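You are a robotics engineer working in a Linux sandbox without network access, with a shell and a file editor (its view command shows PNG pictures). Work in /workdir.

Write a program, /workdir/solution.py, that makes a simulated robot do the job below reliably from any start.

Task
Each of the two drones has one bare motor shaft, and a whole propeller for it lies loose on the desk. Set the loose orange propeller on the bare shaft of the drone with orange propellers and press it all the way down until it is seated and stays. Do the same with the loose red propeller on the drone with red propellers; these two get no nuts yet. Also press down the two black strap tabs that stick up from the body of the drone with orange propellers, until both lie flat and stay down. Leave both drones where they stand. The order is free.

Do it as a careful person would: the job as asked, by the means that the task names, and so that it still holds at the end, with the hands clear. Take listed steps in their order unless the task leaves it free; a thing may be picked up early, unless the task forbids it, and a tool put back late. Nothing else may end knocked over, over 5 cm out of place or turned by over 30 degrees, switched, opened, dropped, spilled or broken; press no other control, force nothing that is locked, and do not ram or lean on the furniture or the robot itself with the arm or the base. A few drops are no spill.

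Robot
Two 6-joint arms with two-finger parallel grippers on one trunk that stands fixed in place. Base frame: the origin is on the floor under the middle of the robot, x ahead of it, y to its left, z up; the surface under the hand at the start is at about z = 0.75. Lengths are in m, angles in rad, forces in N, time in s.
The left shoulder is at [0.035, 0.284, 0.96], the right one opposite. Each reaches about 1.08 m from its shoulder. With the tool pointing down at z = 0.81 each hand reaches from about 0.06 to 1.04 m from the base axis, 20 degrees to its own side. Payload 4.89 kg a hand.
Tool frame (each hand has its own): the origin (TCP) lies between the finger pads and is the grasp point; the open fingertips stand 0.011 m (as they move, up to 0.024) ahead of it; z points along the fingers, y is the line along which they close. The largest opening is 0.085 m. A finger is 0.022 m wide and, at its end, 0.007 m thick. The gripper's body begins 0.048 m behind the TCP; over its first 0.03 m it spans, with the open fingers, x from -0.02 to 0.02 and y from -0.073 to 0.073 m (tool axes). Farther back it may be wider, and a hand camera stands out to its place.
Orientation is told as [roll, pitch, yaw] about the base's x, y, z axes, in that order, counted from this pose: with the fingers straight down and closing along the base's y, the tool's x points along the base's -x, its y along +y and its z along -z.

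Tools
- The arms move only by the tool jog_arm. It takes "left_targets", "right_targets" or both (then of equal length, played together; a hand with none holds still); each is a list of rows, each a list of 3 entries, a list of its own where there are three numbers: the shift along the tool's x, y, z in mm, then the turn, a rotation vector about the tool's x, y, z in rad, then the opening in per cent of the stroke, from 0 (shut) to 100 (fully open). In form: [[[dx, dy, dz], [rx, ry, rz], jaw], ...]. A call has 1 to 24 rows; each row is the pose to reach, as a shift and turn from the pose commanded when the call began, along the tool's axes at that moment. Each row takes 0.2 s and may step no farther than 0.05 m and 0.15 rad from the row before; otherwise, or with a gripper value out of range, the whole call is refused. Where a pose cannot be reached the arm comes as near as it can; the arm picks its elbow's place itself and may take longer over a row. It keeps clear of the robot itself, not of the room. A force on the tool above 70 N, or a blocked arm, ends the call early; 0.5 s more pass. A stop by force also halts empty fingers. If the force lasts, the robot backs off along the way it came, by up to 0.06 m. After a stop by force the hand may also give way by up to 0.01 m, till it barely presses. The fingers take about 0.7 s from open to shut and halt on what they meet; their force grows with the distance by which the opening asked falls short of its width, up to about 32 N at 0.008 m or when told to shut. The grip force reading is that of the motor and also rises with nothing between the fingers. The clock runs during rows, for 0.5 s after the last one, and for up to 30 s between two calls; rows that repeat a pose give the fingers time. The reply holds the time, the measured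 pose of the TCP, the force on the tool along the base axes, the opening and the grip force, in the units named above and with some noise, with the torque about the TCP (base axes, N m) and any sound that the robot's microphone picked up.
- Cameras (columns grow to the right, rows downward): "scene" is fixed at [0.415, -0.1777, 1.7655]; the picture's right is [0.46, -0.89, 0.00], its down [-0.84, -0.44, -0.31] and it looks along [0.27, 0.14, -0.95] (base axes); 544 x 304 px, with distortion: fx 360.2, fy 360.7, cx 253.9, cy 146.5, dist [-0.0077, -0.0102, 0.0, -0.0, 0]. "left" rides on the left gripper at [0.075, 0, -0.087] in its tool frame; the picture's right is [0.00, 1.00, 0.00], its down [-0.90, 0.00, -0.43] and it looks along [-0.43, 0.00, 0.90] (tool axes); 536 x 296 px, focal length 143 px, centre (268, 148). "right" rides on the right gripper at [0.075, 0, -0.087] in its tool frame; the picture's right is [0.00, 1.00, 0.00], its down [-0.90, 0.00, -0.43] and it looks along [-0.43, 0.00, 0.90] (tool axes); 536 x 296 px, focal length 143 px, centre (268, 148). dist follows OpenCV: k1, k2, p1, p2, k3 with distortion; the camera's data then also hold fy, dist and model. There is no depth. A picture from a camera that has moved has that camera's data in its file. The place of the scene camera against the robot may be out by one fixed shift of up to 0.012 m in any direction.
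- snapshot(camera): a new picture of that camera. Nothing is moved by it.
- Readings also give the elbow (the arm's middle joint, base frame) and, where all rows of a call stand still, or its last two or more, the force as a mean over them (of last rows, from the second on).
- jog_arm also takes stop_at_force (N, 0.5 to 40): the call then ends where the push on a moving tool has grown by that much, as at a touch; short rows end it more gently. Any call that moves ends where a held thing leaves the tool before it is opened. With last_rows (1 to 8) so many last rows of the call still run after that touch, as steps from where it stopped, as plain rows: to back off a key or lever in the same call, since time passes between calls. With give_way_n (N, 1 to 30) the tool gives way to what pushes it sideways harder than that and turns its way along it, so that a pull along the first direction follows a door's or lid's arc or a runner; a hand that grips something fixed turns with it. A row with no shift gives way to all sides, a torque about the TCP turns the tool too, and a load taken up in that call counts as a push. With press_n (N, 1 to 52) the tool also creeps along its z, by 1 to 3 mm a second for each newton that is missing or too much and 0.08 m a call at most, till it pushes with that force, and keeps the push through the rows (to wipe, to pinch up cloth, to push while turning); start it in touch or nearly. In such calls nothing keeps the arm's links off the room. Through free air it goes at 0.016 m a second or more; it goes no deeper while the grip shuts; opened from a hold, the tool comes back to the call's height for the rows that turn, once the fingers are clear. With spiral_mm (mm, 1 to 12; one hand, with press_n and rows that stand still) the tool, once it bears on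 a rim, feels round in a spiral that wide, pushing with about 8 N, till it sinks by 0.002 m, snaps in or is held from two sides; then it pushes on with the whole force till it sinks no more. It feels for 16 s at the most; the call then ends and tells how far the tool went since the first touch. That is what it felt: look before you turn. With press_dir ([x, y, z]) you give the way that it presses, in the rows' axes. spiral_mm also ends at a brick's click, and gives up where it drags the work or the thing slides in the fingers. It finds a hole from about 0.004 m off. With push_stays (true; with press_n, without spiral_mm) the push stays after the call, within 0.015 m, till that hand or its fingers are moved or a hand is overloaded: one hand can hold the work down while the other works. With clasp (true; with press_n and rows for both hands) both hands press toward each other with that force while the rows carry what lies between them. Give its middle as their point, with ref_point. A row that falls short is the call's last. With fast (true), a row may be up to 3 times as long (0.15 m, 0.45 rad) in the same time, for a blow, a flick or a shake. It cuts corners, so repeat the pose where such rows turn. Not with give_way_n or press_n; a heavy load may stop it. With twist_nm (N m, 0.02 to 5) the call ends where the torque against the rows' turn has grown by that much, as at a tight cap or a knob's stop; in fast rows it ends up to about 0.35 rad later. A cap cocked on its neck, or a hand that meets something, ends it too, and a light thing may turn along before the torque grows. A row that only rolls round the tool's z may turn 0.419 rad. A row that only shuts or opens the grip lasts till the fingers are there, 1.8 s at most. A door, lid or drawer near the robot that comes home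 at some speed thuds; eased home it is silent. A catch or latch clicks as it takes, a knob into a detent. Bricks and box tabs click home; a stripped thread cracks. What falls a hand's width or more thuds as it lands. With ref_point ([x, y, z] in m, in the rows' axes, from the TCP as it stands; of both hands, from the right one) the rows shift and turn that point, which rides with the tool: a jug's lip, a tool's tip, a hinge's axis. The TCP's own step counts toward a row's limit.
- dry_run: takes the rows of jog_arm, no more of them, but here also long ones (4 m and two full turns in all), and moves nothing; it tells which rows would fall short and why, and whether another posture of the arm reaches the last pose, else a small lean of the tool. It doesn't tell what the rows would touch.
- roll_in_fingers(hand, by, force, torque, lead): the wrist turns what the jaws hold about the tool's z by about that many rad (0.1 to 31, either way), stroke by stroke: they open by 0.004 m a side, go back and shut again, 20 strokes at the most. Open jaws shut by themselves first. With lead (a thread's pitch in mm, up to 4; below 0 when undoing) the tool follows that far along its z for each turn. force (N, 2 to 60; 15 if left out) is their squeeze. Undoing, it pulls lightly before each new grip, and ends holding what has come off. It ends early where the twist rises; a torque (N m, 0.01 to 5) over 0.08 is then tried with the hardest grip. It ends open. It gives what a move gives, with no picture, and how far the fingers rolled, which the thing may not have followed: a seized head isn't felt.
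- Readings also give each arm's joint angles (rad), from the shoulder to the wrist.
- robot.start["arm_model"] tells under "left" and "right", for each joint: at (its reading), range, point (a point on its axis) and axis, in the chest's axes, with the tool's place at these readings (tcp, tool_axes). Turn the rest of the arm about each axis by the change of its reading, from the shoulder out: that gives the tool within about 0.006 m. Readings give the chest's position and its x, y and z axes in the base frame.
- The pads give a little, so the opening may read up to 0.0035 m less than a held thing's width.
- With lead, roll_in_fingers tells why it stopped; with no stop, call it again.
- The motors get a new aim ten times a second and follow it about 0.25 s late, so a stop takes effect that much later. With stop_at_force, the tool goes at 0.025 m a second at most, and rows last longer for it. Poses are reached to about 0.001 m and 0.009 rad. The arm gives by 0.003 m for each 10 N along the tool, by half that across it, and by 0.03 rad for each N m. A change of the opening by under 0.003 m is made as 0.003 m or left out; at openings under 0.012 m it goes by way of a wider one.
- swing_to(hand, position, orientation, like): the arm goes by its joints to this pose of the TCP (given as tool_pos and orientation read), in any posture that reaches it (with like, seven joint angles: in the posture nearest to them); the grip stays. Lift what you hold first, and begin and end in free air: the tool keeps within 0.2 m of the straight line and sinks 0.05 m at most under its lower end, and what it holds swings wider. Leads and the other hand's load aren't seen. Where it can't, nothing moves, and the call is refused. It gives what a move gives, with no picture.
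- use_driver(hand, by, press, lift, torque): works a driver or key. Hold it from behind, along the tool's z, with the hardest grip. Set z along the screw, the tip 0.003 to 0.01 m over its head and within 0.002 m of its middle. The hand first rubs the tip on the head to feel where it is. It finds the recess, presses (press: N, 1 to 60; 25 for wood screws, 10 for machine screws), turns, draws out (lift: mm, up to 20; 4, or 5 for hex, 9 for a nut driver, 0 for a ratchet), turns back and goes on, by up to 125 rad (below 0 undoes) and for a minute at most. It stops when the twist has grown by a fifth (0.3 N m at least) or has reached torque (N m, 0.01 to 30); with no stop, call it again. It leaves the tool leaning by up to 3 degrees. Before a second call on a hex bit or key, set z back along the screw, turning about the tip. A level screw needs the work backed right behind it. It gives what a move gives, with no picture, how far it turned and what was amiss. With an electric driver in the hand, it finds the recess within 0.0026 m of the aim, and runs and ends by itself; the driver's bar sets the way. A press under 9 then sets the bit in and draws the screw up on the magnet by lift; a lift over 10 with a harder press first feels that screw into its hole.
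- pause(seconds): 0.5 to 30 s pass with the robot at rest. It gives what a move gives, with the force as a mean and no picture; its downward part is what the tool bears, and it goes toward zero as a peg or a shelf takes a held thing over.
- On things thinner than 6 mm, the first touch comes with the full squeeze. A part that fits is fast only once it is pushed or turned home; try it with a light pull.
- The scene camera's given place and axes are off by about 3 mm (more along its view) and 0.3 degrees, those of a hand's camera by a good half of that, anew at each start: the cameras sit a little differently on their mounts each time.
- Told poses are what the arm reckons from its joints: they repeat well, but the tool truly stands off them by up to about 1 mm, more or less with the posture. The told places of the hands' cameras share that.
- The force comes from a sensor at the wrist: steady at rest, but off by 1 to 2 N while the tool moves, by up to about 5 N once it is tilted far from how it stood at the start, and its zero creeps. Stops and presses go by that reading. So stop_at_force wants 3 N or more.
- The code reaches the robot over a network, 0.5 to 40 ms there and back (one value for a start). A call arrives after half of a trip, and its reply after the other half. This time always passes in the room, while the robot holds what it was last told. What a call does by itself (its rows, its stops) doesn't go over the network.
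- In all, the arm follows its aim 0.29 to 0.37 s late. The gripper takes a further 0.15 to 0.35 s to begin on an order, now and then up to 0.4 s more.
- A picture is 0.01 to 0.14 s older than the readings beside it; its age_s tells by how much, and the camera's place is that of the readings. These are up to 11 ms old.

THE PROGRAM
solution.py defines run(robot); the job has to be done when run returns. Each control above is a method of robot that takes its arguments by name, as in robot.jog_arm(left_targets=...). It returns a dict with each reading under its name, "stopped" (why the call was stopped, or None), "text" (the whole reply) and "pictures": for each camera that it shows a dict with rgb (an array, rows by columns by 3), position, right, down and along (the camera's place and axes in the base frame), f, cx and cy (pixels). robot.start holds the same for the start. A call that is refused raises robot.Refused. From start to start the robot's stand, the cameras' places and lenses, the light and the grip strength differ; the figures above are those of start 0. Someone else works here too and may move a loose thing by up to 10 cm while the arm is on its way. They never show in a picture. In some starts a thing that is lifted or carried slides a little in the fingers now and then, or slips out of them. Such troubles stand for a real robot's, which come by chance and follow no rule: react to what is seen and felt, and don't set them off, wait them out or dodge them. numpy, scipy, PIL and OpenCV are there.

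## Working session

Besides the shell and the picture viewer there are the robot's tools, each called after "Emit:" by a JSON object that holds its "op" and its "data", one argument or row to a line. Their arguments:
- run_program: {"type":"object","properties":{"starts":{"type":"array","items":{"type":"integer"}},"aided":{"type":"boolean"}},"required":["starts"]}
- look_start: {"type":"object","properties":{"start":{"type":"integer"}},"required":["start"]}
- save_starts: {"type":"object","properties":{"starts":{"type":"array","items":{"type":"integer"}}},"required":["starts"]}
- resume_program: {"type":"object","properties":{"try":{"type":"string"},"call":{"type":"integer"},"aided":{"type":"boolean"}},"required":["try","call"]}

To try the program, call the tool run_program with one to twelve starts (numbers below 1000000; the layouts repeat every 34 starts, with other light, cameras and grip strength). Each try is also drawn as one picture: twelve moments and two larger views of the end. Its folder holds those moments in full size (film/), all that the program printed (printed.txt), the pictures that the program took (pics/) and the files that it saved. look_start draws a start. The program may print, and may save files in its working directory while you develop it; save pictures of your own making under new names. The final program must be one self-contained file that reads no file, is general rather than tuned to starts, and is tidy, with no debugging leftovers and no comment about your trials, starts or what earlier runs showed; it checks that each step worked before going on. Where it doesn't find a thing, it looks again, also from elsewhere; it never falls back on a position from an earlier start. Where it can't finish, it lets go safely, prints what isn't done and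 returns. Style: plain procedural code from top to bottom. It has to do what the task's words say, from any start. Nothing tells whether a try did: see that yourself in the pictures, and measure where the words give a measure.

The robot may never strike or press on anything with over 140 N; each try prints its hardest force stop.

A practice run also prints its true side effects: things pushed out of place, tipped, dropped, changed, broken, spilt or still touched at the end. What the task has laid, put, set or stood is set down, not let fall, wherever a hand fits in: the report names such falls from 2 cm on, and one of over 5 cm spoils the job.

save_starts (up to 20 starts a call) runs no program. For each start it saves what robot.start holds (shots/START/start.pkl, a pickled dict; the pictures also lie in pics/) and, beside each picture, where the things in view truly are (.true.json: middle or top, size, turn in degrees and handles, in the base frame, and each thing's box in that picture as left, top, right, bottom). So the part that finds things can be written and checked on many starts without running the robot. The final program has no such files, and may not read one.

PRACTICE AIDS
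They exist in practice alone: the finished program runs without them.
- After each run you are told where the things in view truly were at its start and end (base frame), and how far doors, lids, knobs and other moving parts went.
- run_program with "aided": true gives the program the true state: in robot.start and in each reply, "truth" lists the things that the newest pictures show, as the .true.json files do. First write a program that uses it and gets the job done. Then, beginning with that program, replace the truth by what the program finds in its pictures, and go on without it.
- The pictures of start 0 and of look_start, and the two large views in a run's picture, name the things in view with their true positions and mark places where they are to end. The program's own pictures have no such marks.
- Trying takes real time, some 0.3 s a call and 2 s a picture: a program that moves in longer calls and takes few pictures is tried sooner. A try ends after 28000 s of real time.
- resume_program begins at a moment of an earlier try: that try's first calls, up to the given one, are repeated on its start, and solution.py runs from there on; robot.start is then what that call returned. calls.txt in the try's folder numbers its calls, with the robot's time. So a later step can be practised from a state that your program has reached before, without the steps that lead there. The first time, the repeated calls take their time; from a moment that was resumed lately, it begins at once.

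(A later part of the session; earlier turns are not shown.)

```bash
cd /workdir && wc -l sol.py && sed -n 1,400p sol.py
```

```text
780 sol.py
"""Fits the loose orange and red propellers to their drones and presses the orange drone's strap tabs flat."""
from types import SimpleNamespace

import cv2
import numpy as np
from scipy import ndimage
from scipy.spatial.transform import Rotation

def log(*a, **k): f = open('log.txt', 'a'); print(*a, file=f, **k); f.close() #DEV
DROPS = [] #DEV
UP = np.array([0.0, 0.0, 1.0])
DESK = 0.75

# The hand, in its tool frame.
TOOL_DOWN = np.diag([-1.0, 1.0, -1.0])
CAMERA = np.array([0.075, 0.0, -0.087])
FINGERTIP = 0.024
CORNER = np.array([-0.011, 0.0, FINGERTIP])  # The lowest edge of the fingertips while the hand leans.
LEAN = 0.68  # At this pitch the camera looks straight down between the fingers at a held hub.
FREE_ROWS = 160  # Picture rows from here on show the fingers.

# A propeller.
HUB_HALF_HEIGHT = 0.004
BLADE_LENGTH = 0.065
BLADES = np.array([(reach * np.cos(angle), reach * np.sin(angle), 0.0)  # Seven points along each blade.
                   for angle in np.radians([0, 120, 240]) for reach in np.linspace(0.018, 0.054, 7)])
LOOSE_HEIGHT = DESK + 0.006
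HELD_WIDTH = (0.0127, 0.0145)
TWIST = {'orange': -0.26, 'red': 0.26}  # The blades' slant lets the fingers farthest over the hub at this turn.

# A drone, in its own frame: u toward the tail, v to the left of that.
MOTORS = np.array([[-0.067, -0.091], [-0.067, 0.091], [0.067, -0.091], [0.067, 0.091]])
FRAME = np.array([(*(share * motor), 0.015) for motor in MOTORS for share in (0.4, 0.6, 0.8, 1.0)]
                 + [(u, 0.0, 0.04) for u in (-0.04, 0.0, 0.04, 0.08)])  # Circles (u, v, radius) that cover it.
MOUNT_AHEAD = 0.049
MOUNTED_HEIGHT = DESK + 0.038
SHAFT_TIP = DESK + 0.0475
STRAP_TOP = DESK + 0.07
TABS = {'nose': (0.006, 0.018), 'tail': (0.051, -0.028)}

TRAVEL_HEIGHT = DESK + 0.15
ATTEMPTS = 10
PROBES = 8
LOOKOUTS = [(0.78, -0.2), (0.78, 0.2), (0.78, -0.45), (0.78, 0.45), (0.62, -0.25), (0.62, 0.25), (0.78, 0.0)]


# ---------------------------------------------------------------- geometry

def heading(angle):
    angle = np.asarray(angle, float)
    return np.stack([np.cos(angle), np.sin(angle), np.zeros_like(angle)], -1)


def wrapped(angle, period=2 * np.pi):
    return (angle + period / 2) % period - period / 2


def at_height(place, height):
    return np.array([place[0], place[1], height])


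def apart(a, b):
    return np.linalg.norm(np.asarray(a)[..., :2] - np.asarray(b)[..., :2], axis=-1)


def placed(poses, model):
    """Where the points (u, v, z) of a model lie when it stands at the poses (x, y, angle)."""
    x, y, angle = np.moveaxis(np.asarray(poses, float)[..., None, :], -1, 0)
    u, v, z = np.asarray(model, float).T
    cos, sin = np.cos(angle), np.sin(angle)
    return np.stack([x + cos * u - sin * v, y + sin * u + cos * v, z + 0 * x], -1)


def level_grid(middle, half_x, half_y, step):
    x, y = (np.arange(-round(half / step), round(half / step) + 1) * step for half in (half_x, half_y))
    return np.asarray(middle, float) + np.stack([*np.meshgrid(x, y, indexing='ij'), np.zeros((len(x), len(y)))], -1)


def tilt_of(pose):
    return np.linalg.norm(pose[3:5])


def motor_places(pose, height):
    return placed(pose, np.c_[MOTORS, np.full(4, height)])


def tool_axes(orientation):
    return Rotation.from_euler('xyz', orientation).as_matrix() @ TOOL_DOWN


# ---------------------------------------------------------------- seeing

def channels(picture):
    return np.moveaxis(picture['rgb'], 2, 0).astype(np.float32)


def pixels(picture, points):
    rays = np.asarray(points, float) - picture['position']
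    scale = picture['f'] / np.maximum(rays @ picture['along'], 1e-6)
    return picture['cy'] - 0.5 + scale * (rays @ picture['down']), picture['cx'] - 0.5 + scale * (rays @ picture['right'])


def sample(picture, image, points, order=1):
    return ndimage.map_coordinates(image, pixels(picture, points), order=order, mode='nearest', prefilter=False)


def in_view(picture, points):
    row, column = pixels(picture, points)
    return (row >= 0) & (row < FREE_ROWS) & (column >= 0) & (column < picture['rgb'].shape[1] - 1)


def best_poses(score, tries, steps, spacing, count):
    """The best few poses (x, y, angle) among the tries that lie well apart, each refined and with its score."""
    if len(tries) == 0:
        return []
    values = np.concatenate([score(part) for part in np.array_split(tries, len(tries) // 5000 + 1)])
    around = np.stack(np.meshgrid(*[np.arange(-2, 3)] * 3), -1).reshape(-1, 3) * steps
    found = []
    while len(tries) and len(found) < count:
        pose = tries[np.argmax(values)]
        others = apart(tries, pose) > spacing
        tries, values = tries[others], values[others]
        for scale in (1, 1, 0.5, 0.25, 0.125):
            pose = pose + scale * around[np.argmax(score(pose + scale * around))]
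        found.append((pose, score(pose[None])[0]))
    return sorted(found, key=lambda entry: -entry[1])


def best_place(score, guess, reach):
    """The place level with the guess and within reach of it that scores best, with its score."""
    step = 0.0006
    while step > 2e-5:
        tries = level_grid(guess, reach, reach, step).reshape(-1, 3)
        values = score(tries)
        guess, reach, step = tries[np.argmax(values)], step, step / 3
    return guess, values.max()


def drones_in(picture):
    """Poses where four dark arms and an orange camera mount show."""
    red, green, blue = channels(picture)
    orange, dark = np.clip(red - blue, 0, 80) / 80, -np.log(np.maximum(green, blue) + 20)
    along = np.concatenate([np.linspace(0.42, 0.72, 5)[:, None] * motor for motor in MOTORS])
    across = along[:, ::-1] * [1, -1] / np.linalg.norm(along, axis=1, keepdims=True)
    arm_edges = [np.c_[np.r_[along + side * across, along - side * across], np.full(40, DESK + 0.012)]
                 for side in (0.0035, 0.0105)]
    rim = np.array([(-1, -0.5), (-1, 0.5), (1, -0.5), (1, 0.5), (-0.5, -1), (0.5, -1), (-0.5, 1), (0.5, 1)])
    mount_edges = [np.c_[rim * half - [MOUNT_AHEAD, 0], np.full(8, DESK + 0.05)]
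                   for half in ((0.016, 0.012), (0.024, 0.020))]

    def score(poses):
        arms = np.subtract(*(sample(picture, dark, placed(poses, points)) for points in arm_edges))
        mount = np.subtract(*(sample(picture, orange, placed(poses, points)) for points in mount_edges))
        return 0.7 * np.tanh(arms / 0.6).mean(1) + 0.3 * mount.mean(1)

    grid = level_grid(at_height(picture['position'], DESK + 0.05), 0.3, 0.45, 0.004)
    mounts = grid[cv2.blur(sample(picture, orange, grid) * in_view(picture, grid), (6, 6)) > 0.5]
    angles = np.radians(np.arange(-180, 180, 5))
    tries = mounts[:, None] + MOUNT_AHEAD * heading(angles)
    tries[..., 2] = angles
    return best_poses(score, tries.reshape(-1, 3), (0.002, 0.002, 0.03), 0.12, 3)


def blade_scores(picture, blades, coldest=-255):
    """How much warmer than its surroundings each of the three blades looks, for many placings of BLADES."""
    red, green, blue = channels(picture)
    warmth = np.maximum(red - 0.35 * (green + blue), coldest)
    lines = blades.reshape(len(blades), 3, -1, 3)
    across = np.cross(lines[:, :, -1:] - lines[:, :, :1], lines[:, :, 3:4] - picture['position'])
    across /= np.linalg.norm(across, axis=-1, keepdims=True)
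    values = [sample(picture, warmth, lines + offset * across) for offset in (-0.0025, 0.0025, -0.012, 0.012)]
    return np.tanh((np.mean(values[:2], 0) - np.max(values[2:], 0)) / 27).mean(2)


def hub_scores(picture, hubs):
    """How much these places look like a hub, which is a small disc of deep red on both kinds of propeller."""
    red, green, _ = channels(picture)
    depth = np.maximum(red - green, 0) / (red + green + 40)
    return sample(picture, ndimage.gaussian_filter(depth, 2) - ndimage.gaussian_filter(depth, 7), hubs) / 0.3


def propellers_at(picture, hubs, height, count):
    """Poses of level propellers at or near these hub places."""
    def score(poses):
        blades = blade_scores(picture, placed(poses, BLADES + height * UP))
        return (blades.mean(1) + blades.min(1)) / 2

    angles = np.radians(np.arange(0, 120, 8))
    tries = np.c_[np.repeat(hubs[:, :2], len(angles), 0), np.tile(angles, len(hubs))]
    return best_poses(score, tries, (0.0015, 0.0015, 0.05), 0.03, count)


def blade_colour(picture, blades):
    _, green, blue = (sample(picture, channel, blades) for channel in channels(picture))
    return 'orange' if np.median((green - blue) / (green + blue + 20)) > 0.07 else 'red'


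def loose_propellers_in(picture, colour, other_motors):
    """Poses of propellers of this colour that are not on one of the other motors, the clearest first."""
    red, green, _ = channels(picture)
    camera = picture['position']
    behind = camera + (other_motors - camera) * (camera[2] - LOOSE_HEIGHT) / (camera[2] - MOUNTED_HEIGHT)
    grid = level_grid(at_height(camera, LOOSE_HEIGHT), 0.25, 0.45, 0.004)
    redness = cv2.blur(sample(picture, red - green, grid), (7, 7))
    likely = grid[(redness > cv2.blur(redness, (31, 31)) + 4) & in_view(picture, grid)]
    likely = likely[apart(likely[:, None], behind).min(1) > 0.04]
    found = propellers_at(picture, likely, LOOSE_HEIGHT, 4)
    log('  candidates', [(np.round(pose, 3).tolist(), round(score, 2), blade_colour(picture, placed(pose, BLADES + LOOSE_HEIGHT * UP))) for pose, score in found if score > 0.25]) #DEV
    return [pose for pose, score in found if score > 0.45 and apart(pose, behind).min() > 0.04
            and blade_colour(picture, placed(pose, BLADES + LOOSE_HEIGHT * UP)) == colour]


def tilted(poses, model):
    """Where the points of a model lie at the poses (x, y, z, tilt about x, tilt about y, angle)."""
    turns = Rotation.from_rotvec(poses[:, 3:] * [1, 1, 0]) * Rotation.from_rotvec(poses[:, 3:] * [0, 0, 1])
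    return poses[:, None, :3] + np.einsum('nij,kj->nki', turns.as_matrix(), model)


def tilted_propeller_in(pictures, place, other_motors):
    """The pose in space near a place that fits several pictures of a propeller best, with its score."""
    grid = np.stack([level_grid(at_height(place, height), 0.08, 0.08, 0.002)
                     for height in np.arange(LOOSE_HEIGHT, STRAP_TOP + 0.01, 0.003)])
    likeness = np.min([hub_scores(picture, grid) for picture in pictures], 0)
    peaks = likeness == ndimage.maximum_filter(likeness, (1, 7, 7))
    peaks &= apart(grid[..., None, :], other_motors).min(-1) > 0.04
    hubs = grid[peaks][np.argsort(-likeness[peaks])[:60]]
    dice = np.random.default_rng(0)
    poses = np.c_[np.repeat(hubs, 700, 0), dice.uniform(-1.05, 1.05, (700 * len(hubs), 3))]
    for scale in np.geomspace(1, 0.1, 8):
        blades = tilted(poses, BLADES)
        # Nothing counts as colder than black here, or a drone's arm on the green mat would pass for a blade.
        scores = np.mean([0.4 * hub_scores(picture, poses[:, :3]) + 0.6 * blade_scores(picture, blades, 12).mean(1)
                          for picture in pictures], 0)
        best = poses[np.argsort(-scores)[:200]]
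        changes = dice.normal(size=(20 * len(best), 6)) * [0.0015, 0.0015, 0.003, 0.15, 0.15, 0.1]
        poses = np.r_[best, np.repeat(best, 20, 0) + scale * changes]
    return best[0], scores.max()


def ring_centre(picture, images, guess, radius, reach):
    """The centre about which the images are most nearly the same all round, and how nearly (0 to 1)."""
    radii = np.linspace(0.1, 1, 12)
    rings = radii[:, None, None] * radius * heading(np.arange(32) * np.pi / 16)
    weights = np.sqrt(radii) / np.sqrt(radii).sum()

    def score(centres):
        between = within = 0
        for image in images:
            values = sample(picture, image, centres[:, None, None] + rings, 3)
            means = values.mean(2)
            between = between + (means - (means @ weights)[:, None]) ** 2 @ weights
            within = within + values.var(2) @ weights
        return between / (between + within + 4.0)

    return best_place(score, guess, reach)


def dark_spot(picture, image, guess, reach, inner, outer):
    """The place where a small circle is darkest against an evenly bright wider one, and by how much."""
    circle = heading(np.arange(16) * np.pi / 8)

    def score(centres):
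        middle, rim = (sample(picture, image, centres[:, None] + radius * circle, 3) for radius in (inner, outer))
        return rim.mean(1) - 0.5 * rim.std(1) - middle.mean(1)

    return best_place(score, guess, reach)


def shaft_in(picture, guess):
    """The tip of a bare shaft seen from above, or None."""
    subdued = 40 * np.log(channels(picture) + 15)
    motor, roundness = ring_centre(picture, subdued, guess, 0.018, 0.007)
    tip, score = ring_centre(picture, [subdued.mean(0)], motor, 0.0042, 0.0012)
    log('  shaft', np.round(tip * 1000, 1), np.round((tip - motor)[:2] * 1000, 1), round(roundness, 2), round(score, 2)) #DEV
    return tip if roundness > 0.2 and score > 0.5 else None


def hole_in(picture, guess, reach):
    """The hole of a propeller's hub seen from above, or None."""
    red, green, _ = channels(picture)
    spot, contrast = dark_spot(picture, np.log((red + 15) / (green + 15)), guess, reach, 0.0012, 0.0042)
    hole, score = ring_centre(picture, [red - green], spot, 0.0048, 0.0006)
    if score < 0.9 or contrast < 0.4: log('  hole', np.round(hole * 1000, 1), np.round((hole - guess)[:2] * 1000, 1), round(contrast, 2), round(score, 2)) #DEV
    return hole if contrast > 0.1 and score > 0.65 else None


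def bore_behind(picture, hole):
    """The dark middle of a shaft's tip as it shows through a hub's hole, or None."""
    bore, contrast = dark_spot(picture, np.log(channels(picture)[0] + 15), at_height(hole, SHAFT_TIP), 0.0015, 0.0005, 0.0018)
    log('    bore', np.round((bore - hole)[:2] * 1000, 2), round(contrast, 2), 'z %.1f' % (1000 * (hole[2] - HUB_HALF_HEIGHT - SHAFT_TIP))) #DEV
    return bore if contrast > 0.08 else None


def raised_tabs(picture, pose):
    """The tabs whose white print does not face up, as it does when they lie flat."""
    grey = channels(picture).min(0)
    raised = []
    for name, (u, v) in TABS.items():
        label, strap = (sample(picture, grey, placed(pose, level_grid([u, middle, STRAP_TOP], 0.005, half, 0.001).reshape(-1, 3)))
                        for middle, half in ((0.85 * v, 0.012), (v - np.sign(v) * 0.03, 0.005)))
        log('  tab', name, np.percentile(label, 75) - np.median(strap)) #DEV
        if np.percentile(label, 75) < np.median(strap) + 50:
            raised.append(name)
    return raised


# ---------------------------------------------------------------- moving

def reading(arm, name):
    return np.array(arm.state[f'{arm.side}_{name}'])


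def tool_pose(arm):
    return reading(arm, 'tool_pos'), tool_axes(reading(arm, 'orientation'))


def jog(arm, shifts, turns=None, **options):
    """Plays rows given in the tool's axes and tells why they stopped early, if they did."""
    turns = np.zeros((len(shifts), 3)) if turns is None else turns
    rows = [[(1000 * np.asarray(shift, float)).tolist(), np.asarray(turn).tolist(), arm.opening]
            for shift, turn in zip(shifts, turns)]
    arm.state = arm.robot.jog_arm(**{f'{arm.side}_targets': rows}, **options)
    arm.parked = False
    if arm.state['stopped'] and not options: log('  STOP', arm.state['stopped'], reading(arm, 'tool_pos'), reading(arm, 'grip_width')) #DEV
    return arm.state['stopped']


def move_to(arm, position, yaw, pitch=0.0, step=0.04, **options):
    """Moves the tool on a straight line to a pose in the base frame and tells why it did not get there, if so."""
    for _ in range(4):
        here, axes = tool_pose(arm)
        start = np.r_[here, reading(arm, 'orientation')]
        change = np.r_[position, 0.0, pitch, yaw] - start
        count = int(np.ceil(max(np.linalg.norm(change[:3]) / step, np.linalg.norm(change[3:]) / 0.115, 1)))
        poses = [start + change * min(row / count, 1) for row in range(1, min(count + 1, 24) + 1)]
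        turns = [Rotation.from_matrix(axes.T @ tool_axes(pose[3:])).as_rotvec() for pose in poses]
        if jog(arm, [axes.T @ (pose[:3] - here) for pose in poses], turns, **options):
            return arm.state['stopped']
        if count < 24:
            break
    return 'fell short' if np.linalg.norm(reading(arm, 'tool_pos') - position) > 0.006 else None


def shift(arm, change, step=0.02, **options):
    """Shifts the tool by a vector of the base frame, in rows no longer than step."""
    count = max(1, int(np.ceil(np.linalg.norm(change) / step)))
    rows = np.minimum(np.arange(1, count + 2) / count, 1)[:, None] * change
    return jog(arm, rows @ tool_pose(arm)[1], **options)


def set_fingers(arm, opening):
    arm.opening = float(opening)
    jog(arm, np.zeros((5, 3)))


def rise_to(arm, height):
    missing = height - reading(arm, 'tool_pos')[2]
    if missing > 0.002:
        shift(arm, missing * UP, 0.015)


def travel_to(arm, position, yaw, pitch=0.0, **options):
    """Goes to a pose by a way that stays high until the tool is over it; the options hold for the last stretch."""
    rise_to(arm, TRAVEL_HEIGHT)
    if position[2] < TRAVEL_HEIGHT:
        move_to(arm, at_height(position, TRAVEL_HEIGHT), yaw, pitch)
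    return move_to(arm, position, yaw, pitch, **options)


def corner_of(arm):
    position, axes = tool_pose(arm)
    return position + axes @ CORNER


def leaning_at(corner, yaw):
    """The tool's position, yaw and pitch that put the leaning fingers' corner at a place."""
    return corner - tool_axes([0, LEAN, yaw]) @ CORNER, yaw, LEAN


def park(arm):
    if not arm.parked:
        rise_to(arm, TRAVEL_HEIGHT)
        arm.opening = 100.0
        move_to(arm, [0.58, 0.45 if arm.side == 'left' else -0.45, DESK + 0.28], 0.0)
        arm.parked = True


def arm_for(arms, place):
    """The arm on this place's side, with the other one out of its way."""
    side, other = ('left', 'right') if place[1] > 0 else ('right', 'left')
    park(arms[other])
    return arms[side]


def look(arm):
    return arm.robot.snapshot(camera=arm.side)['pictures'][arm.side]


def look_down(arm, place, camera_height, yaw=0.0, pitch=0.09):
    """A picture taken with the hand's camera straight above a place."""
```

```bash
cd /workdir && sed -n 400,900p sol.py
```

```text
    """A picture taken with the hand's camera straight above a place."""
    travel_to(arm, at_height(place, camera_height) - tool_axes([0, pitch, yaw]) @ CAMERA, yaw, pitch)
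    return look(arm)


# ---------------------------------------------------------------- finding

def examine_drone(arm, pose):
    """What a view from above tells about the drone near this pose, or None if there is none."""
    for _ in range(3):
        picture = look_down(arm, pose, DESK + 0.30, wrapped(pose[2], np.pi))
        near = [found for found, score in drones_in(picture) if score > 0.4 and apart(found, pose) < 0.13]
        if not near:
            return None
        pose = near[0]
        if apart(pose, picture['position']) < 0.015:
            break
    seen = [propellers_at(picture, motor[None], MOUNTED_HEIGHT, 1)[0] for motor in motor_places(pose, MOUNTED_HEIGHT)]
    scores = np.array([score for _, score in seen])
    log('  drone', np.round(pose, 4), np.round(scores, 2)) #DEV
    if np.sum(scores > 0.45) < 2:
        return None
    colour = blade_colour(picture, placed([blades for blades, score in seen if score > 0.45], BLADES + MOUNTED_HEIGHT * UP))
    return SimpleNamespace(pose=pose, colour=colour, mounted=scores, raised=raised_tabs(picture, pose))


def find_drone(arms, colour, drones):
    """Looks for the drone with propellers of this colour, first where it was last seen, and notes it in drones."""
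    if colour in drones:
        last = drones.pop(colour)
        drone = examine_drone(arm_for(arms, last.pose), last.pose)
        if drone:
            drones[drone.colour] = drone
    for place in LOOKOUTS:
        if colour in drones:
            break
        for pose, score in drones_in(look_down(arm_for(arms, place), place, DESK + 0.35)):
            if score > 0.3 and colour not in drones and all(apart(pose, known.pose) > 0.1 for known in drones.values()):
                drone = examine_drone(arm_for(arms, pose), pose)
                if drone:
                    drones[drone.colour] = drone
    return drones.get(colour)


def site_of(drones, colour, bare):
    """A drone's bare motor and what stands round it."""
    pose = drones[colour].pose
    motor = motor_places(pose, SHAFT_TIP)[bare]
    motors = np.concatenate([motor_places(drone.pose, MOUNTED_HEIGHT) for drone in drones.values()])
    other_motors = motors[apart(motors, motor) > 0.01]
    circles = np.concatenate([*(placed(drone.pose, FRAME) for drone in drones.values()),
                              other_motors * [1, 1, 0] + BLADE_LENGTH * UP])
    outward = pose[2] + np.sign(MOTORS[bare, 1]) * np.pi / 2
    return SimpleNamespace(colour=colour, motor=motor, other_motors=other_motors, circles=circles, outward=outward,
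                           yaw=min(wrapped(outward + np.radians([-45, 0, 45])), key=abs))


def clearance(places, site):
    """How far places are, on the level, from the drones and the sweep of their mounted propellers."""
    return np.min(apart(np.asarray(places)[..., None, :], site.circles) - site.circles[:, 2], -1)


def lies_free(pose, site):
    return clearance(pose, site) > BLADE_LENGTH + 0.005


def examine_propeller(arm, place, site):
    """The pose in space of the loose propeller if it is near this place, however it lies, or None."""
    pictures = [look_down(arm, place[:2] + np.array(aside), DESK + 0.26) for aside in ([0.02, 0], [-0.06, -0.07], [-0.06, 0.07])]
    pose, score = tilted_propeller_in(pictures, place, site.other_motors)
    colours = [blade_colour(picture, tilted(pose[None], BLADES)) for picture in pictures]
    log('  tilted', np.round(pose[:3], 3), round(np.degrees(np.linalg.norm(pose[3:5]))), round(score, 2), colours.count(site.colour)) #DEV
    return pose if score > 0.53 and colours.count(site.colour) >= 2 else None


def find_propeller(arms, site, near):
    """The pose in space of the loose propeller, or None."""
    suspects = [site.motor + 0.02 * heading(site.outward)]
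    for place in [near, *sorted(LOOKOUTS, key=lambda lookout: apart(lookout, near))]:
        poses = loose_propellers_in(look_down(arm_for(arms, place), place, DESK + 0.33), site.colour, site.other_motors)
        for x, y, angle in poses:
            if lies_free((x, y), site):
                return np.array([x, y, LOOSE_HEIGHT, 0.0, 0.0, angle])
        for suspect in poses[:1] + suspects:
            pose = examine_propeller(arm_for(arms, suspect), suspect, site)
            if pose is not None:
                return pose
        suspects = []
    return None


# ---------------------------------------------------------------- the strap tabs

def press_tab(arm, pose, name):
    """Folds a tab over with the shut fingers, coming from outside, and presses it onto its strap."""
    u, v = TABS[name]
    yaw = wrapped(pose[2], np.pi)
    outside, over, onto = placed(pose, [(u, np.sign(v) * 0.095, STRAP_TOP + 0.008), (u, v, STRAP_TOP + 0.008),
                                        (u, v, STRAP_TOP - 0.015)]) + FINGERTIP * UP
    arm.opening = 0.0
    travel_to(arm, outside, yaw)
    move_to(arm, over, yaw, step=0.008, stop_at_force=12)
    move_to(arm, onto, yaw, step=0.003, stop_at_force=6)
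    log('  pressed', name, reading(arm, 'tool_pos'), 'click' in arm.state['text']) #DEV
    rise_to(arm, TRAVEL_HEIGHT)
    arm.opening = 100.0


def press_tabs(arms, drones):
    for _ in range(3):
        drone = drones.get('orange')
        if not drone or not drone.raised:
            return
        for name in drone.raised:
            press_tab(arm_for(arms, drone.pose), drone.pose, name)
        find_drone(arms, 'orange', drones)


# ---------------------------------------------------------------- the propellers

def holds_hub(arm):
    return HELD_WIDTH[0] < reading(arm, 'grip_width') < HELD_WIDTH[1]


def room_for_hand(pose, yaw, site):
    """How far the leaning hand stays from the drones while it takes this propeller's hub."""
    fingers = [(-0.025, -0.015), (-0.025, 0.015), (0.0, -0.02), (0.0, 0.02), (0.03, -0.02), (0.03, 0.02), (0.06, 0.0)]
    return clearance(placed([pose[0], pose[1], yaw], np.c_[fingers, np.zeros(len(fingers))]), site).min()


def grasp_yaws(pose, site):
    """The yaws at which the hand leans over the gap between two blades: first those with room, then the nearest."""
    yaws = wrapped(pose[5] + np.radians([60, 180, 300]) + TWIST[site.colour])
    return sorted(yaws[abs(yaws) < 2.7], key=lambda yaw: abs(yaw) + 300 * max(0.0, 0.02 - room_for_hand(pose, yaw, site)))


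def sight_shaft(arm, guess, yaw):
    """The tip of a bare shaft as the leaning, open hand sees it from close above, or None."""
    arm.opening = 100.0
    return shaft_in(look_down(arm, guess, SHAFT_TIP + 0.15, yaw, LEAN), guess)


def held_hole(arm, picture, grip):
    """Where the hole of the held hub is now, or None if the hub has left its place in the fingers."""
    position, axes = tool_pose(arm)
    return hole_in(picture, position + axes @ grip.hole, 0.003) if holds_hub(arm) else None


def let_go(arm):
    set_fingers(arm, 24)
    rise_to(arm, TRAVEL_HEIGHT)


def pick_up(arm, pose, yaw):
    """Pinches a loose propeller's hub with the leaning fingers' corner and lifts it; gives the grip, or None."""
    ahead = heading(yaw)
    arm.opening = 28.0
    hole = at_height(pose, LOOSE_HEIGHT)
    if travel_to(arm, *leaning_at(at_height(hole - 0.013 * ahead, DESK + 0.03), yaw), stop_at_force=5):
        return None
    hole = hole_in(look(arm), hole, 0.008)
    if hole is None:
        return None
    touched = move_to(arm, *leaning_at(at_height(hole - 0.013 * ahead, DESK - 0.008), yaw), step=0.003, stop_at_force=4)
    floor = corner_of(arm)[2]
    hole = hole_in(look(arm), at_height(hole, floor + HUB_HALF_HEIGHT), 0.004)
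    log('  floor', floor) #DEV
    if not touched or floor > DESK + 0.009 or hole is None:
        return None
    arm.opening = 20.0
    move_to(arm, *leaning_at(at_height(hole + 0.001 * ahead, floor + 0.002), yaw), step=0.002)
    set_fingers(arm, 13)
    if reading(arm, 'grip_force') < 10:
        set_fingers(arm, 9)
    position, axes = tool_pose(arm)
    expected = at_height(corner_of(arm) + 0.003 * ahead, floor + HUB_HALF_HEIGHT)
    grip = SimpleNamespace(hole=axes.T @ (expected - position), yaw=yaw)
    if holds_hub(arm):
        shift(arm, 0.012 * UP, 0.006)
        hole = held_hole(arm, look(arm), grip)
        if hole is not None:
            lifted, axes = tool_pose(arm)
            grip.hole = axes.T @ (hole - lifted)
            log('  held', np.round(1000 * (hole - corner_of(arm)) @ np.array([ahead, UP]).T, 1), reading(arm, 'grip_width'), reading(arm, 'grip_force')) #DEV
            return grip
        move_to(arm, position, yaw, LEAN, step=0.005, stop_at_force=4)
    log('  no hold', reading(arm, 'grip_width'), reading(arm, 'grip_force')) #DEV
    let_go(arm)
    return None


def carry(arm, position, yaw, drones):
    """Takes the held propeller to a pose, only as high up as the drones on the way ask for."""
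    way = np.linspace(reading(arm, 'tool_pos'), position, 20)
    crosses = any(apart(way, drone.pose).min() < 0.095 for drone in drones.values())
    height = leaning_at((STRAP_TOP + 0.03 if crosses else SHAFT_TIP + 0.013) * UP, yaw)[0][2]
    rise_to(arm, height)
    return move_to(arm, at_height(position, height), yaw, LEAN) or move_to(arm, position, yaw, LEAN)


def put_back(arm, grip, place, drones):
    """Sets the propeller down with its hub at a place, if the fingers still hold it."""
    if reading(arm, 'grip_force') > 5:
        position = at_height(place, DESK) - tool_axes([0, LEAN, grip.yaw]) @ grip.hole
        if not carry(arm, position + 0.025 * UP, grip.yaw, drones):
            move_to(arm, position, grip.yaw, LEAN, step=0.005, stop_at_force=3)
    let_go(arm)


def misalignment(arm, grip):
    """The level step from the held hub's hole to the shaft seen through it, or None if either is not seen."""
    picture = look(arm)
    hole = held_hole(arm, picture, grip)
    if hole is not None: log('    hand', np.round(pixels(picture, hole), 2), reading(arm, 'grip_width'), end='') #DEV
    bore = None if hole is None else bore_behind(picture, hole)
    return None if bore is None else at_height(bore - hole, 0.0)


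def hub_height(arm, grip):
    """How far the held hub's underside is above the tip of a shaft."""
    position, axes = tool_pose(arm)
    return (position + axes @ grip.hole)[2] - HUB_HALF_HEIGHT - SHAFT_TIP


def thread_onto(arm, grip):
    """Lowers the held hub over the shaft below it, steering by the view through its hole; tells whether it went on."""
    for _ in range(PROBES):
        step = misalignment(arm, grip)
        # The arm ignores very small steps, so each correction rides on a part of the way down.
        for height in (0.0048, 0.0025):
            if step is not None:
                shift(arm, step + (height - hub_height(arm, grip)) * UP, 0.005)
                step = misalignment(arm, grip)
        if step is None:
            return False
        if np.linalg.norm(step) < 0.0008:
            depths = np.arange(0.0012, hub_height(arm, grip) + 0.0105, 0.0012)
            stopped = jog(arm, (step - depths[:, None] * UP) @ tool_pose(arm)[1], stop_at_force=3)
            log('  probe', arm.side, 'depth %.1f' % (-1000 * hub_height(arm, grip)), arm.state['stopped'] is None) #DEV
            # A hub that misses rocks the drone, so it has to go deeper than that and show the shaft in its middle.
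            if not stopped or hub_height(arm, grip) < -0.008:
                step = misalignment(arm, grip)
                if step is not None and np.linalg.norm(step) < 0.0008:
                    return True
        shift(arm, (0.007 - hub_height(arm, grip)) * UP, 0.002)
    return False


def press_down(arm, force):
    """Presses straight down and tells whether something was heard to snap home."""
    jog(arm, np.zeros((4, 3)), press_n=force, press_dir=(-UP @ tool_pose(arm)[1]).tolist())
    log('  press', force, 'corner %.1f' % (1000 * (corner_of(arm)[2] - SHAFT_TIP)), 'snap' in arm.state['text'], reading(arm, 'grip_width')) #DEV
    return 'snap' in arm.state['text']


def freest_blade(pose, site):
    """The outer part of the blade that is best to get at, and the level direction in which it points."""
    blades = tilted(pose[None], BLADES).reshape(3, -1, 3)[:, -2]
    ways = (blades - pose[:3]) * [1, 1, 0]
    ways /= np.linalg.norm(ways, axis=1, keepdims=True)
    best = np.argmax(np.minimum(clearance(blades, site), 0.03) + 0.012 * ways @ heading(site.outward) - 0.3 * blades[:, 2])
    return blades[best], ways[best]


def slide_by_blade(arm, blade, way):
    """Sets the shut fingers lightly on a low blade and draws the propeller along the desk the way it points."""
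    yaw = wrapped(np.arctan2(way[1], way[0]), np.pi)
    arm.opening = 0.0
    if not travel_to(arm, blade + (0.025 + FINGERTIP) * UP, yaw, stop_at_force=4):
        move_to(arm, at_height(blade, DESK + FINGERTIP - 0.003), yaw, step=0.003, stop_at_force=3)
        log('  slide', np.round(blade, 3), 'tip', reading(arm, 'tool_pos')[2] - FINGERTIP, reading(arm, 'force')) #DEV
        shift(arm, 0.045 * way, 0.004, press_n=3)
        log('  slid', reading(arm, 'tool_pos') - FINGERTIP * UP, reading(arm, 'force'), arm.state['stopped']) #DEV
    rise_to(arm, TRAVEL_HEIGHT)


def lift_by_blade(arm, hub, blade, way, place):
    """Pinches a blade of a propeller that lies on top of something and sets the propeller down at a place."""
    yaw = wrapped(np.arctan2(way[1], way[0]), np.pi)
    arm.opening = 32.0
    if not travel_to(arm, blade + (0.025 + FINGERTIP) * UP, yaw, stop_at_force=4):
        move_to(arm, blade + (FINGERTIP - 0.016) * UP, yaw, step=0.003, stop_at_force=3)
        set_fingers(arm, 8)
        log('  blade', np.round(blade, 3), 'taken', reading(arm, 'tool_pos')[2], reading(arm, 'grip_width'), reading(arm, 'force'), reading(arm, 'grip_force')) #DEV
        lifted = reading(arm, 'tool_pos') + 0.03 * UP
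        above = at_height(place[:2] + (blade - hub)[:2], lifted[2] + 0.02)
        if not (move_to(arm, lifted, yaw, step=0.005, stop_at_force=3) or move_to(arm, above, yaw, step=0.01, stop_at_force=3)):
            move_to(arm, at_height(above, DESK + FINGERTIP), yaw, step=0.005, stop_at_force=3)
        log('  set down', reading(arm, 'tool_pos'), reading(arm, 'grip_width'), (arm.state['stopped'] or '')[30:50]) #DEV
        set_fingers(arm, 32)
    rise_to(arm, TRAVEL_HEIGHT)


def press_with_fingertips(arm, hub, yaw):
    """Presses on a hub that sits on its shaft, with a fingertip on either side; tells whether it is seated."""
    hole = hole_in(look_down(arm, hub, SHAFT_TIP + 0.15, yaw, LEAN), hub, 0.005)
    if hole is None:
        return False
    arm.opening = 10.0
    travel_to(arm, at_height(hole, SHAFT_TIP + 0.015 + FINGERTIP), yaw)
    move_to(arm, at_height(hole, MOUNTED_HEIGHT - 0.01 + FINGERTIP), yaw, step=0.003, stop_at_force=4)
    log('  fingertips', np.round(hole - hub, 4), reading(arm, 'tool_pos')[2] - FINGERTIP, reading(arm, 'grip_width')) #DEV
    seated = False
    if arm.state['stopped'] and reading(arm, 'tool_pos')[2] - FINGERTIP < SHAFT_TIP:
        seated = 'snap' in arm.state['text'] or press_down(arm, 20) or press_down(arm, 30)
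    rise_to(arm, TRAVEL_HEIGHT)
    return seated


def move_clear(arm, pose, place, site, drones, failures):
    """Moves a propeller toward a free place, in the gentlest way that has not yet failed."""
    yaw = grasp_yaws(pose, site)[0]
    blade, way = freest_blade(pose, site)
    if tilt_of(pose) < 0.25 and room_for_hand(pose, yaw, site) > 0.006 and failures % 2 == 0:
        grip = pick_up(arm, pose, yaw)
        log('  by hub', round(yaw, 2), round(room_for_hand(pose, yaw, site), 3), bool(grip)) #DEV
        if grip:
            put_back(arm, grip, place, drones)
    elif pose[2] < MOUNTED_HEIGHT and blade[2] < DESK + 0.028 and failures < 3:
        slide_by_blade(arm, blade, way)
    else:
        lift_by_blade(arm, pose[:3], blade, way, place)


def fit_propeller(arms, colour, drones):
    """Tells whether the loose propeller of this colour ended seated on its drone."""
    bare = pose = free_place = None
    failures = 0
    for _ in range(ATTEMPTS):
        if not find_drone(arms, colour, drones):
            return False
        if free_place is None:
            bare = np.argmin(drones[colour].mounted)
        site = site_of(drones, colour, bare)
        last_seen, pose = pose, find_propeller(arms, site, site.motor if free_place is None else free_place)
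        log('  propeller', colour, None if pose is None else np.round(pose, 3)) #DEV
        if pose is None:
            continue
        failures = failures + 1 if last_seen is not None and apart(pose, last_seen) < 0.015 else 0
        arm = arm_for(arms, (pose[:3] + site.motor) / 2)

        if apart(pose, site.motor) < 0.005 and tilt_of(pose) < 0.3 and failures < 3:
            if press_with_fingertips(arm, at_height(site.motor, pose[2]), site.yaw):
                return True
            continue
        if not lies_free(pose, site):
            place = site.motor + 0.16 * heading(site.outward) if free_place is None else free_place
            move_clear(arm, pose, place, site, drones, failures)
            continue
        if failures % 4 == 3:
            slide_by_blade(arm, *freest_blade(pose, site))
            continue

        shaft = sight_shaft(arm, site.motor, site.yaw)
        grip = shaft is not None and pick_up(arm, pose, grasp_yaws(pose, site)[failures // 2 % 2])
        if not grip:
            continue
        free_place = pose if free_place is None else free_place
        over_shaft = shaft + (0.007 + HUB_HALF_HEIGHT) * UP - tool_axes([0, LEAN, site.yaw]) @ grip.hole
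        if DROPS: drop(arm, over_shaft, site.yaw, drones, pose, grip, colour); continue #DEV
        if carry(arm, over_shaft, site.yaw, drones) or not thread_onto(arm, grip):
            put_back(arm, grip, free_place, drones)
            continue
        seated = press_down(arm, 20) or press_down(arm, 30)
        let_go(arm)
        if seated:
            return True
    return False


def run(robot):
    arms = {side: SimpleNamespace(robot=robot, side=side, state=robot.start, opening=100.0, parked=False)
            for side in ('left', 'right')}
    drones = {}
    find_drone(arms, 'orange', drones)
    find_drone(arms, 'red', drones)
    press_tabs(arms, drones)
    for colour in ('orange', 'red'):
        print(colour, fit_propeller(arms, colour, drones), arms['left'].state['clock'], arms['right'].state['clock'])
    for arm in arms.values():
        park(arm)
```

```bash
cd /workdir && cat mk.sh dev.py e31.py e32.py lg.sh; ls
```

```text
#!/bin/bash
# solution = sol.py without run() + experiment
python - "$1" <<'P'
import sys
s=open('/workdir/sol.py').read(); s=s[:s.index('def run(robot)')]
open('/workdir/solution.py','w').write(s+open('/workdir/dev.py').read()+open('/workdir/'+sys.argv[1]).read())
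P
import pickle
np.set_printoptions(precision=4, suppress=True)
K = {}
def look(arm):
    r = arm.robot.snapshot(camera=arm.side)
    for t in r.get('truth') or []: K[t['name']] = t
    return r['pictures'][arm.side]
def setup(robot):
    return {side: SimpleNamespace(robot=robot, side=side, state=robot.start, opening=100.0, parked=False) for side in ('left', 'right')}
def tru(name):
    t = K.get(name, {}); return t.get('centre'), t.get('yaw'), t.get('tilt'), t.get('foot_top_z')
RED = 'red nose starboard propeller'; AMBER = 'amber nose port propeller'
ATTEMPTS = 20
NAME = {'orange': AMBER, 'red': RED}
def drop(arm, over, yaw, drones, pose, grip, colour):
    d = DROPS.pop(0)
    back = pose[:3] - over; back[2] = 0; back /= np.linalg.norm(back)
    if carry(arm, over + d[0] * back + d[1] * np.cross(UP, back), yaw, drones):
        log('REAL SLIP')
    elif d == (0, 0): log('threaded', thread_onto(arm, grip))
    set_fingers(arm, 24); rise_to(arm, TRAVEL_HEIGHT)
    look(arm); log('DROP', d, colour, tru(NAME[colour])[:3])
_fd = find_drone
def find_drone(arms, colour, drones):
    old = drones[colour].pose if colour in drones else None
    d = _fd(arms, colour, drones)
    if d and old is not None and (apart(d.pose, old) > 0.004 or abs(d.pose[2] - old[2]) > 0.05): log('  DRONE MOVED', np.round(d.pose - old, 3))
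    return d
def run(robot):
    arms = setup(robot); drones = {}
    rng = np.random.default_rng(int(abs(robot.start['left_tool_pos'][0]) * 1e6) + int(robot.start['pictures']['left']['rgb'].sum()))
    find_drone(arms, 'orange', drones); find_drone(arms, 'red', drones)
    for colour in ('orange', 'red'):
        DROPS[:] = [(round(rng.uniform(0.025, 0.04), 3), round(rng.uniform(-0.02, 0.02), 3)), (round(rng.uniform(0.015, 0.03), 3), round(rng.uniform(-0.02, 0.02), 3)), (round(rng.uniform(-0.02, 0.015), 3), round(rng.uniform(-0.015, 0.015), 3)), (0.001, 0.0005)]
        print(colour, fit_propeller(arms, colour, drones), len(DROPS))
    for arm in arms.values(): park(arm)
NAME = {'orange': AMBER, 'red': RED}
def run(robot):
    arms = setup(robot); drones = {}
    find_drone(arms, 'orange', drones); find_drone(arms, 'red', drones)
    for colour in ('orange', 'red'):
        site = site_of(drones, colour, np.argmin(drones[colour].mounted)); home = None
        for twist in (-0.26, 0.0, 0.26):
            for off, up in ((0.0, 0.001), (0.003, 0.001), (0.0, 0.003)):
                pose = find_propeller(arms, site, site.motor if home is None else home)
                if pose is None or not lies_free(pose, site): log('lost', pose); break
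                home = pose if home is None else home
                arm = arm_for(arms, pose)
                yaw = min(wrapped(pose[5] + np.radians([0, 120, 240]) + twist), key=lambda y: abs(wrapped(y - 0.5 * site.outward)))
                ahead = heading(yaw); arm.opening = 28.0
                hole = pose[:3]
                travel_to(arm, *leaning_at(at_height(hole + 0.013 * ahead, DESK + 0.03), yaw), stop_at_force=5)
                hole = hole_in(look(arm), hole, 0.008)
                if hole is None: log('R no hole'); continue
                move_to(arm, *leaning_at(at_height(hole + 0.013 * ahead, DESK - 0.008), yaw), step=0.003, stop_at_force=4)
                floor = corner_of(arm)[2]
                h2 = hole_in(look(arm), at_height(hole, floor + HUB_HALF_HEIGHT), 0.004)
                if h2 is None: log('R no hole 2'); continue
                arm.opening = 22.0
                move_to(arm, *leaning_at(at_height(h2 + off * ahead, floor + up), yaw), step=0.002)
                set_fingers(arm, 10)
                w, f, fz = reading(arm, 'grip_width'), reading(arm, 'grip_force'), reading(arm, 'force')[2]
                p0 = reading(arm, 'tool_pos')
                shift(arm, 0.015 * UP, 0.006)
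                h3 = hole_in(look(arm), corner_of(arm) + 0.003 * UP - 0.003 * ahead, 0.006)
                log('R', colour, twist, off, up, 'floor %.4f' % floor, w, f, fz, '->', reading(arm, 'grip_width'), None if h3 is None else round(1000 * (h3 - corner_of(arm)) @ ahead, 1), tru(NAME[colour])[0][2], tru(NAME[colour])[2])
                move_to(arm, p0, yaw, LEAN, step=0.005, stop_at_force=4)
                let_go(arm)
#!/bin/bash
for d in runs/$1_start*; do echo "== $d"; grep -v -E "tab |drone \[|    hand|  shaft|floor|candid|  hole|  held|  propeller|pressed" $d/log.txt | cut -c1-120; done
base.py
crop.py
dev.py
e1.py
e10.py
e11.py
e12.py
e13.py
e14.py
e15.py
e16.py
e2.py
e20.py
e21.py
e22.py
e23.py
e24.py
e25.py
e26.py
e3.py
e30.py
e31.py
e32.py
e4.py
e5.py
e6.py
e7.py
e8.py
e9.py
geo.py
lean.py
lg.sh
mk.sh
mont.py
pics
rp.py
runs
see.py
shots
sol.py
sol_v1.py
sol_v2.py
solution.py
start0
t1.py
t10.py
t11.py
t2.py
t3.py
t4.py
t5.py
t6.py
t7.py
t8.py
t9.py
truth.py
v1.py
view
vis.py
```

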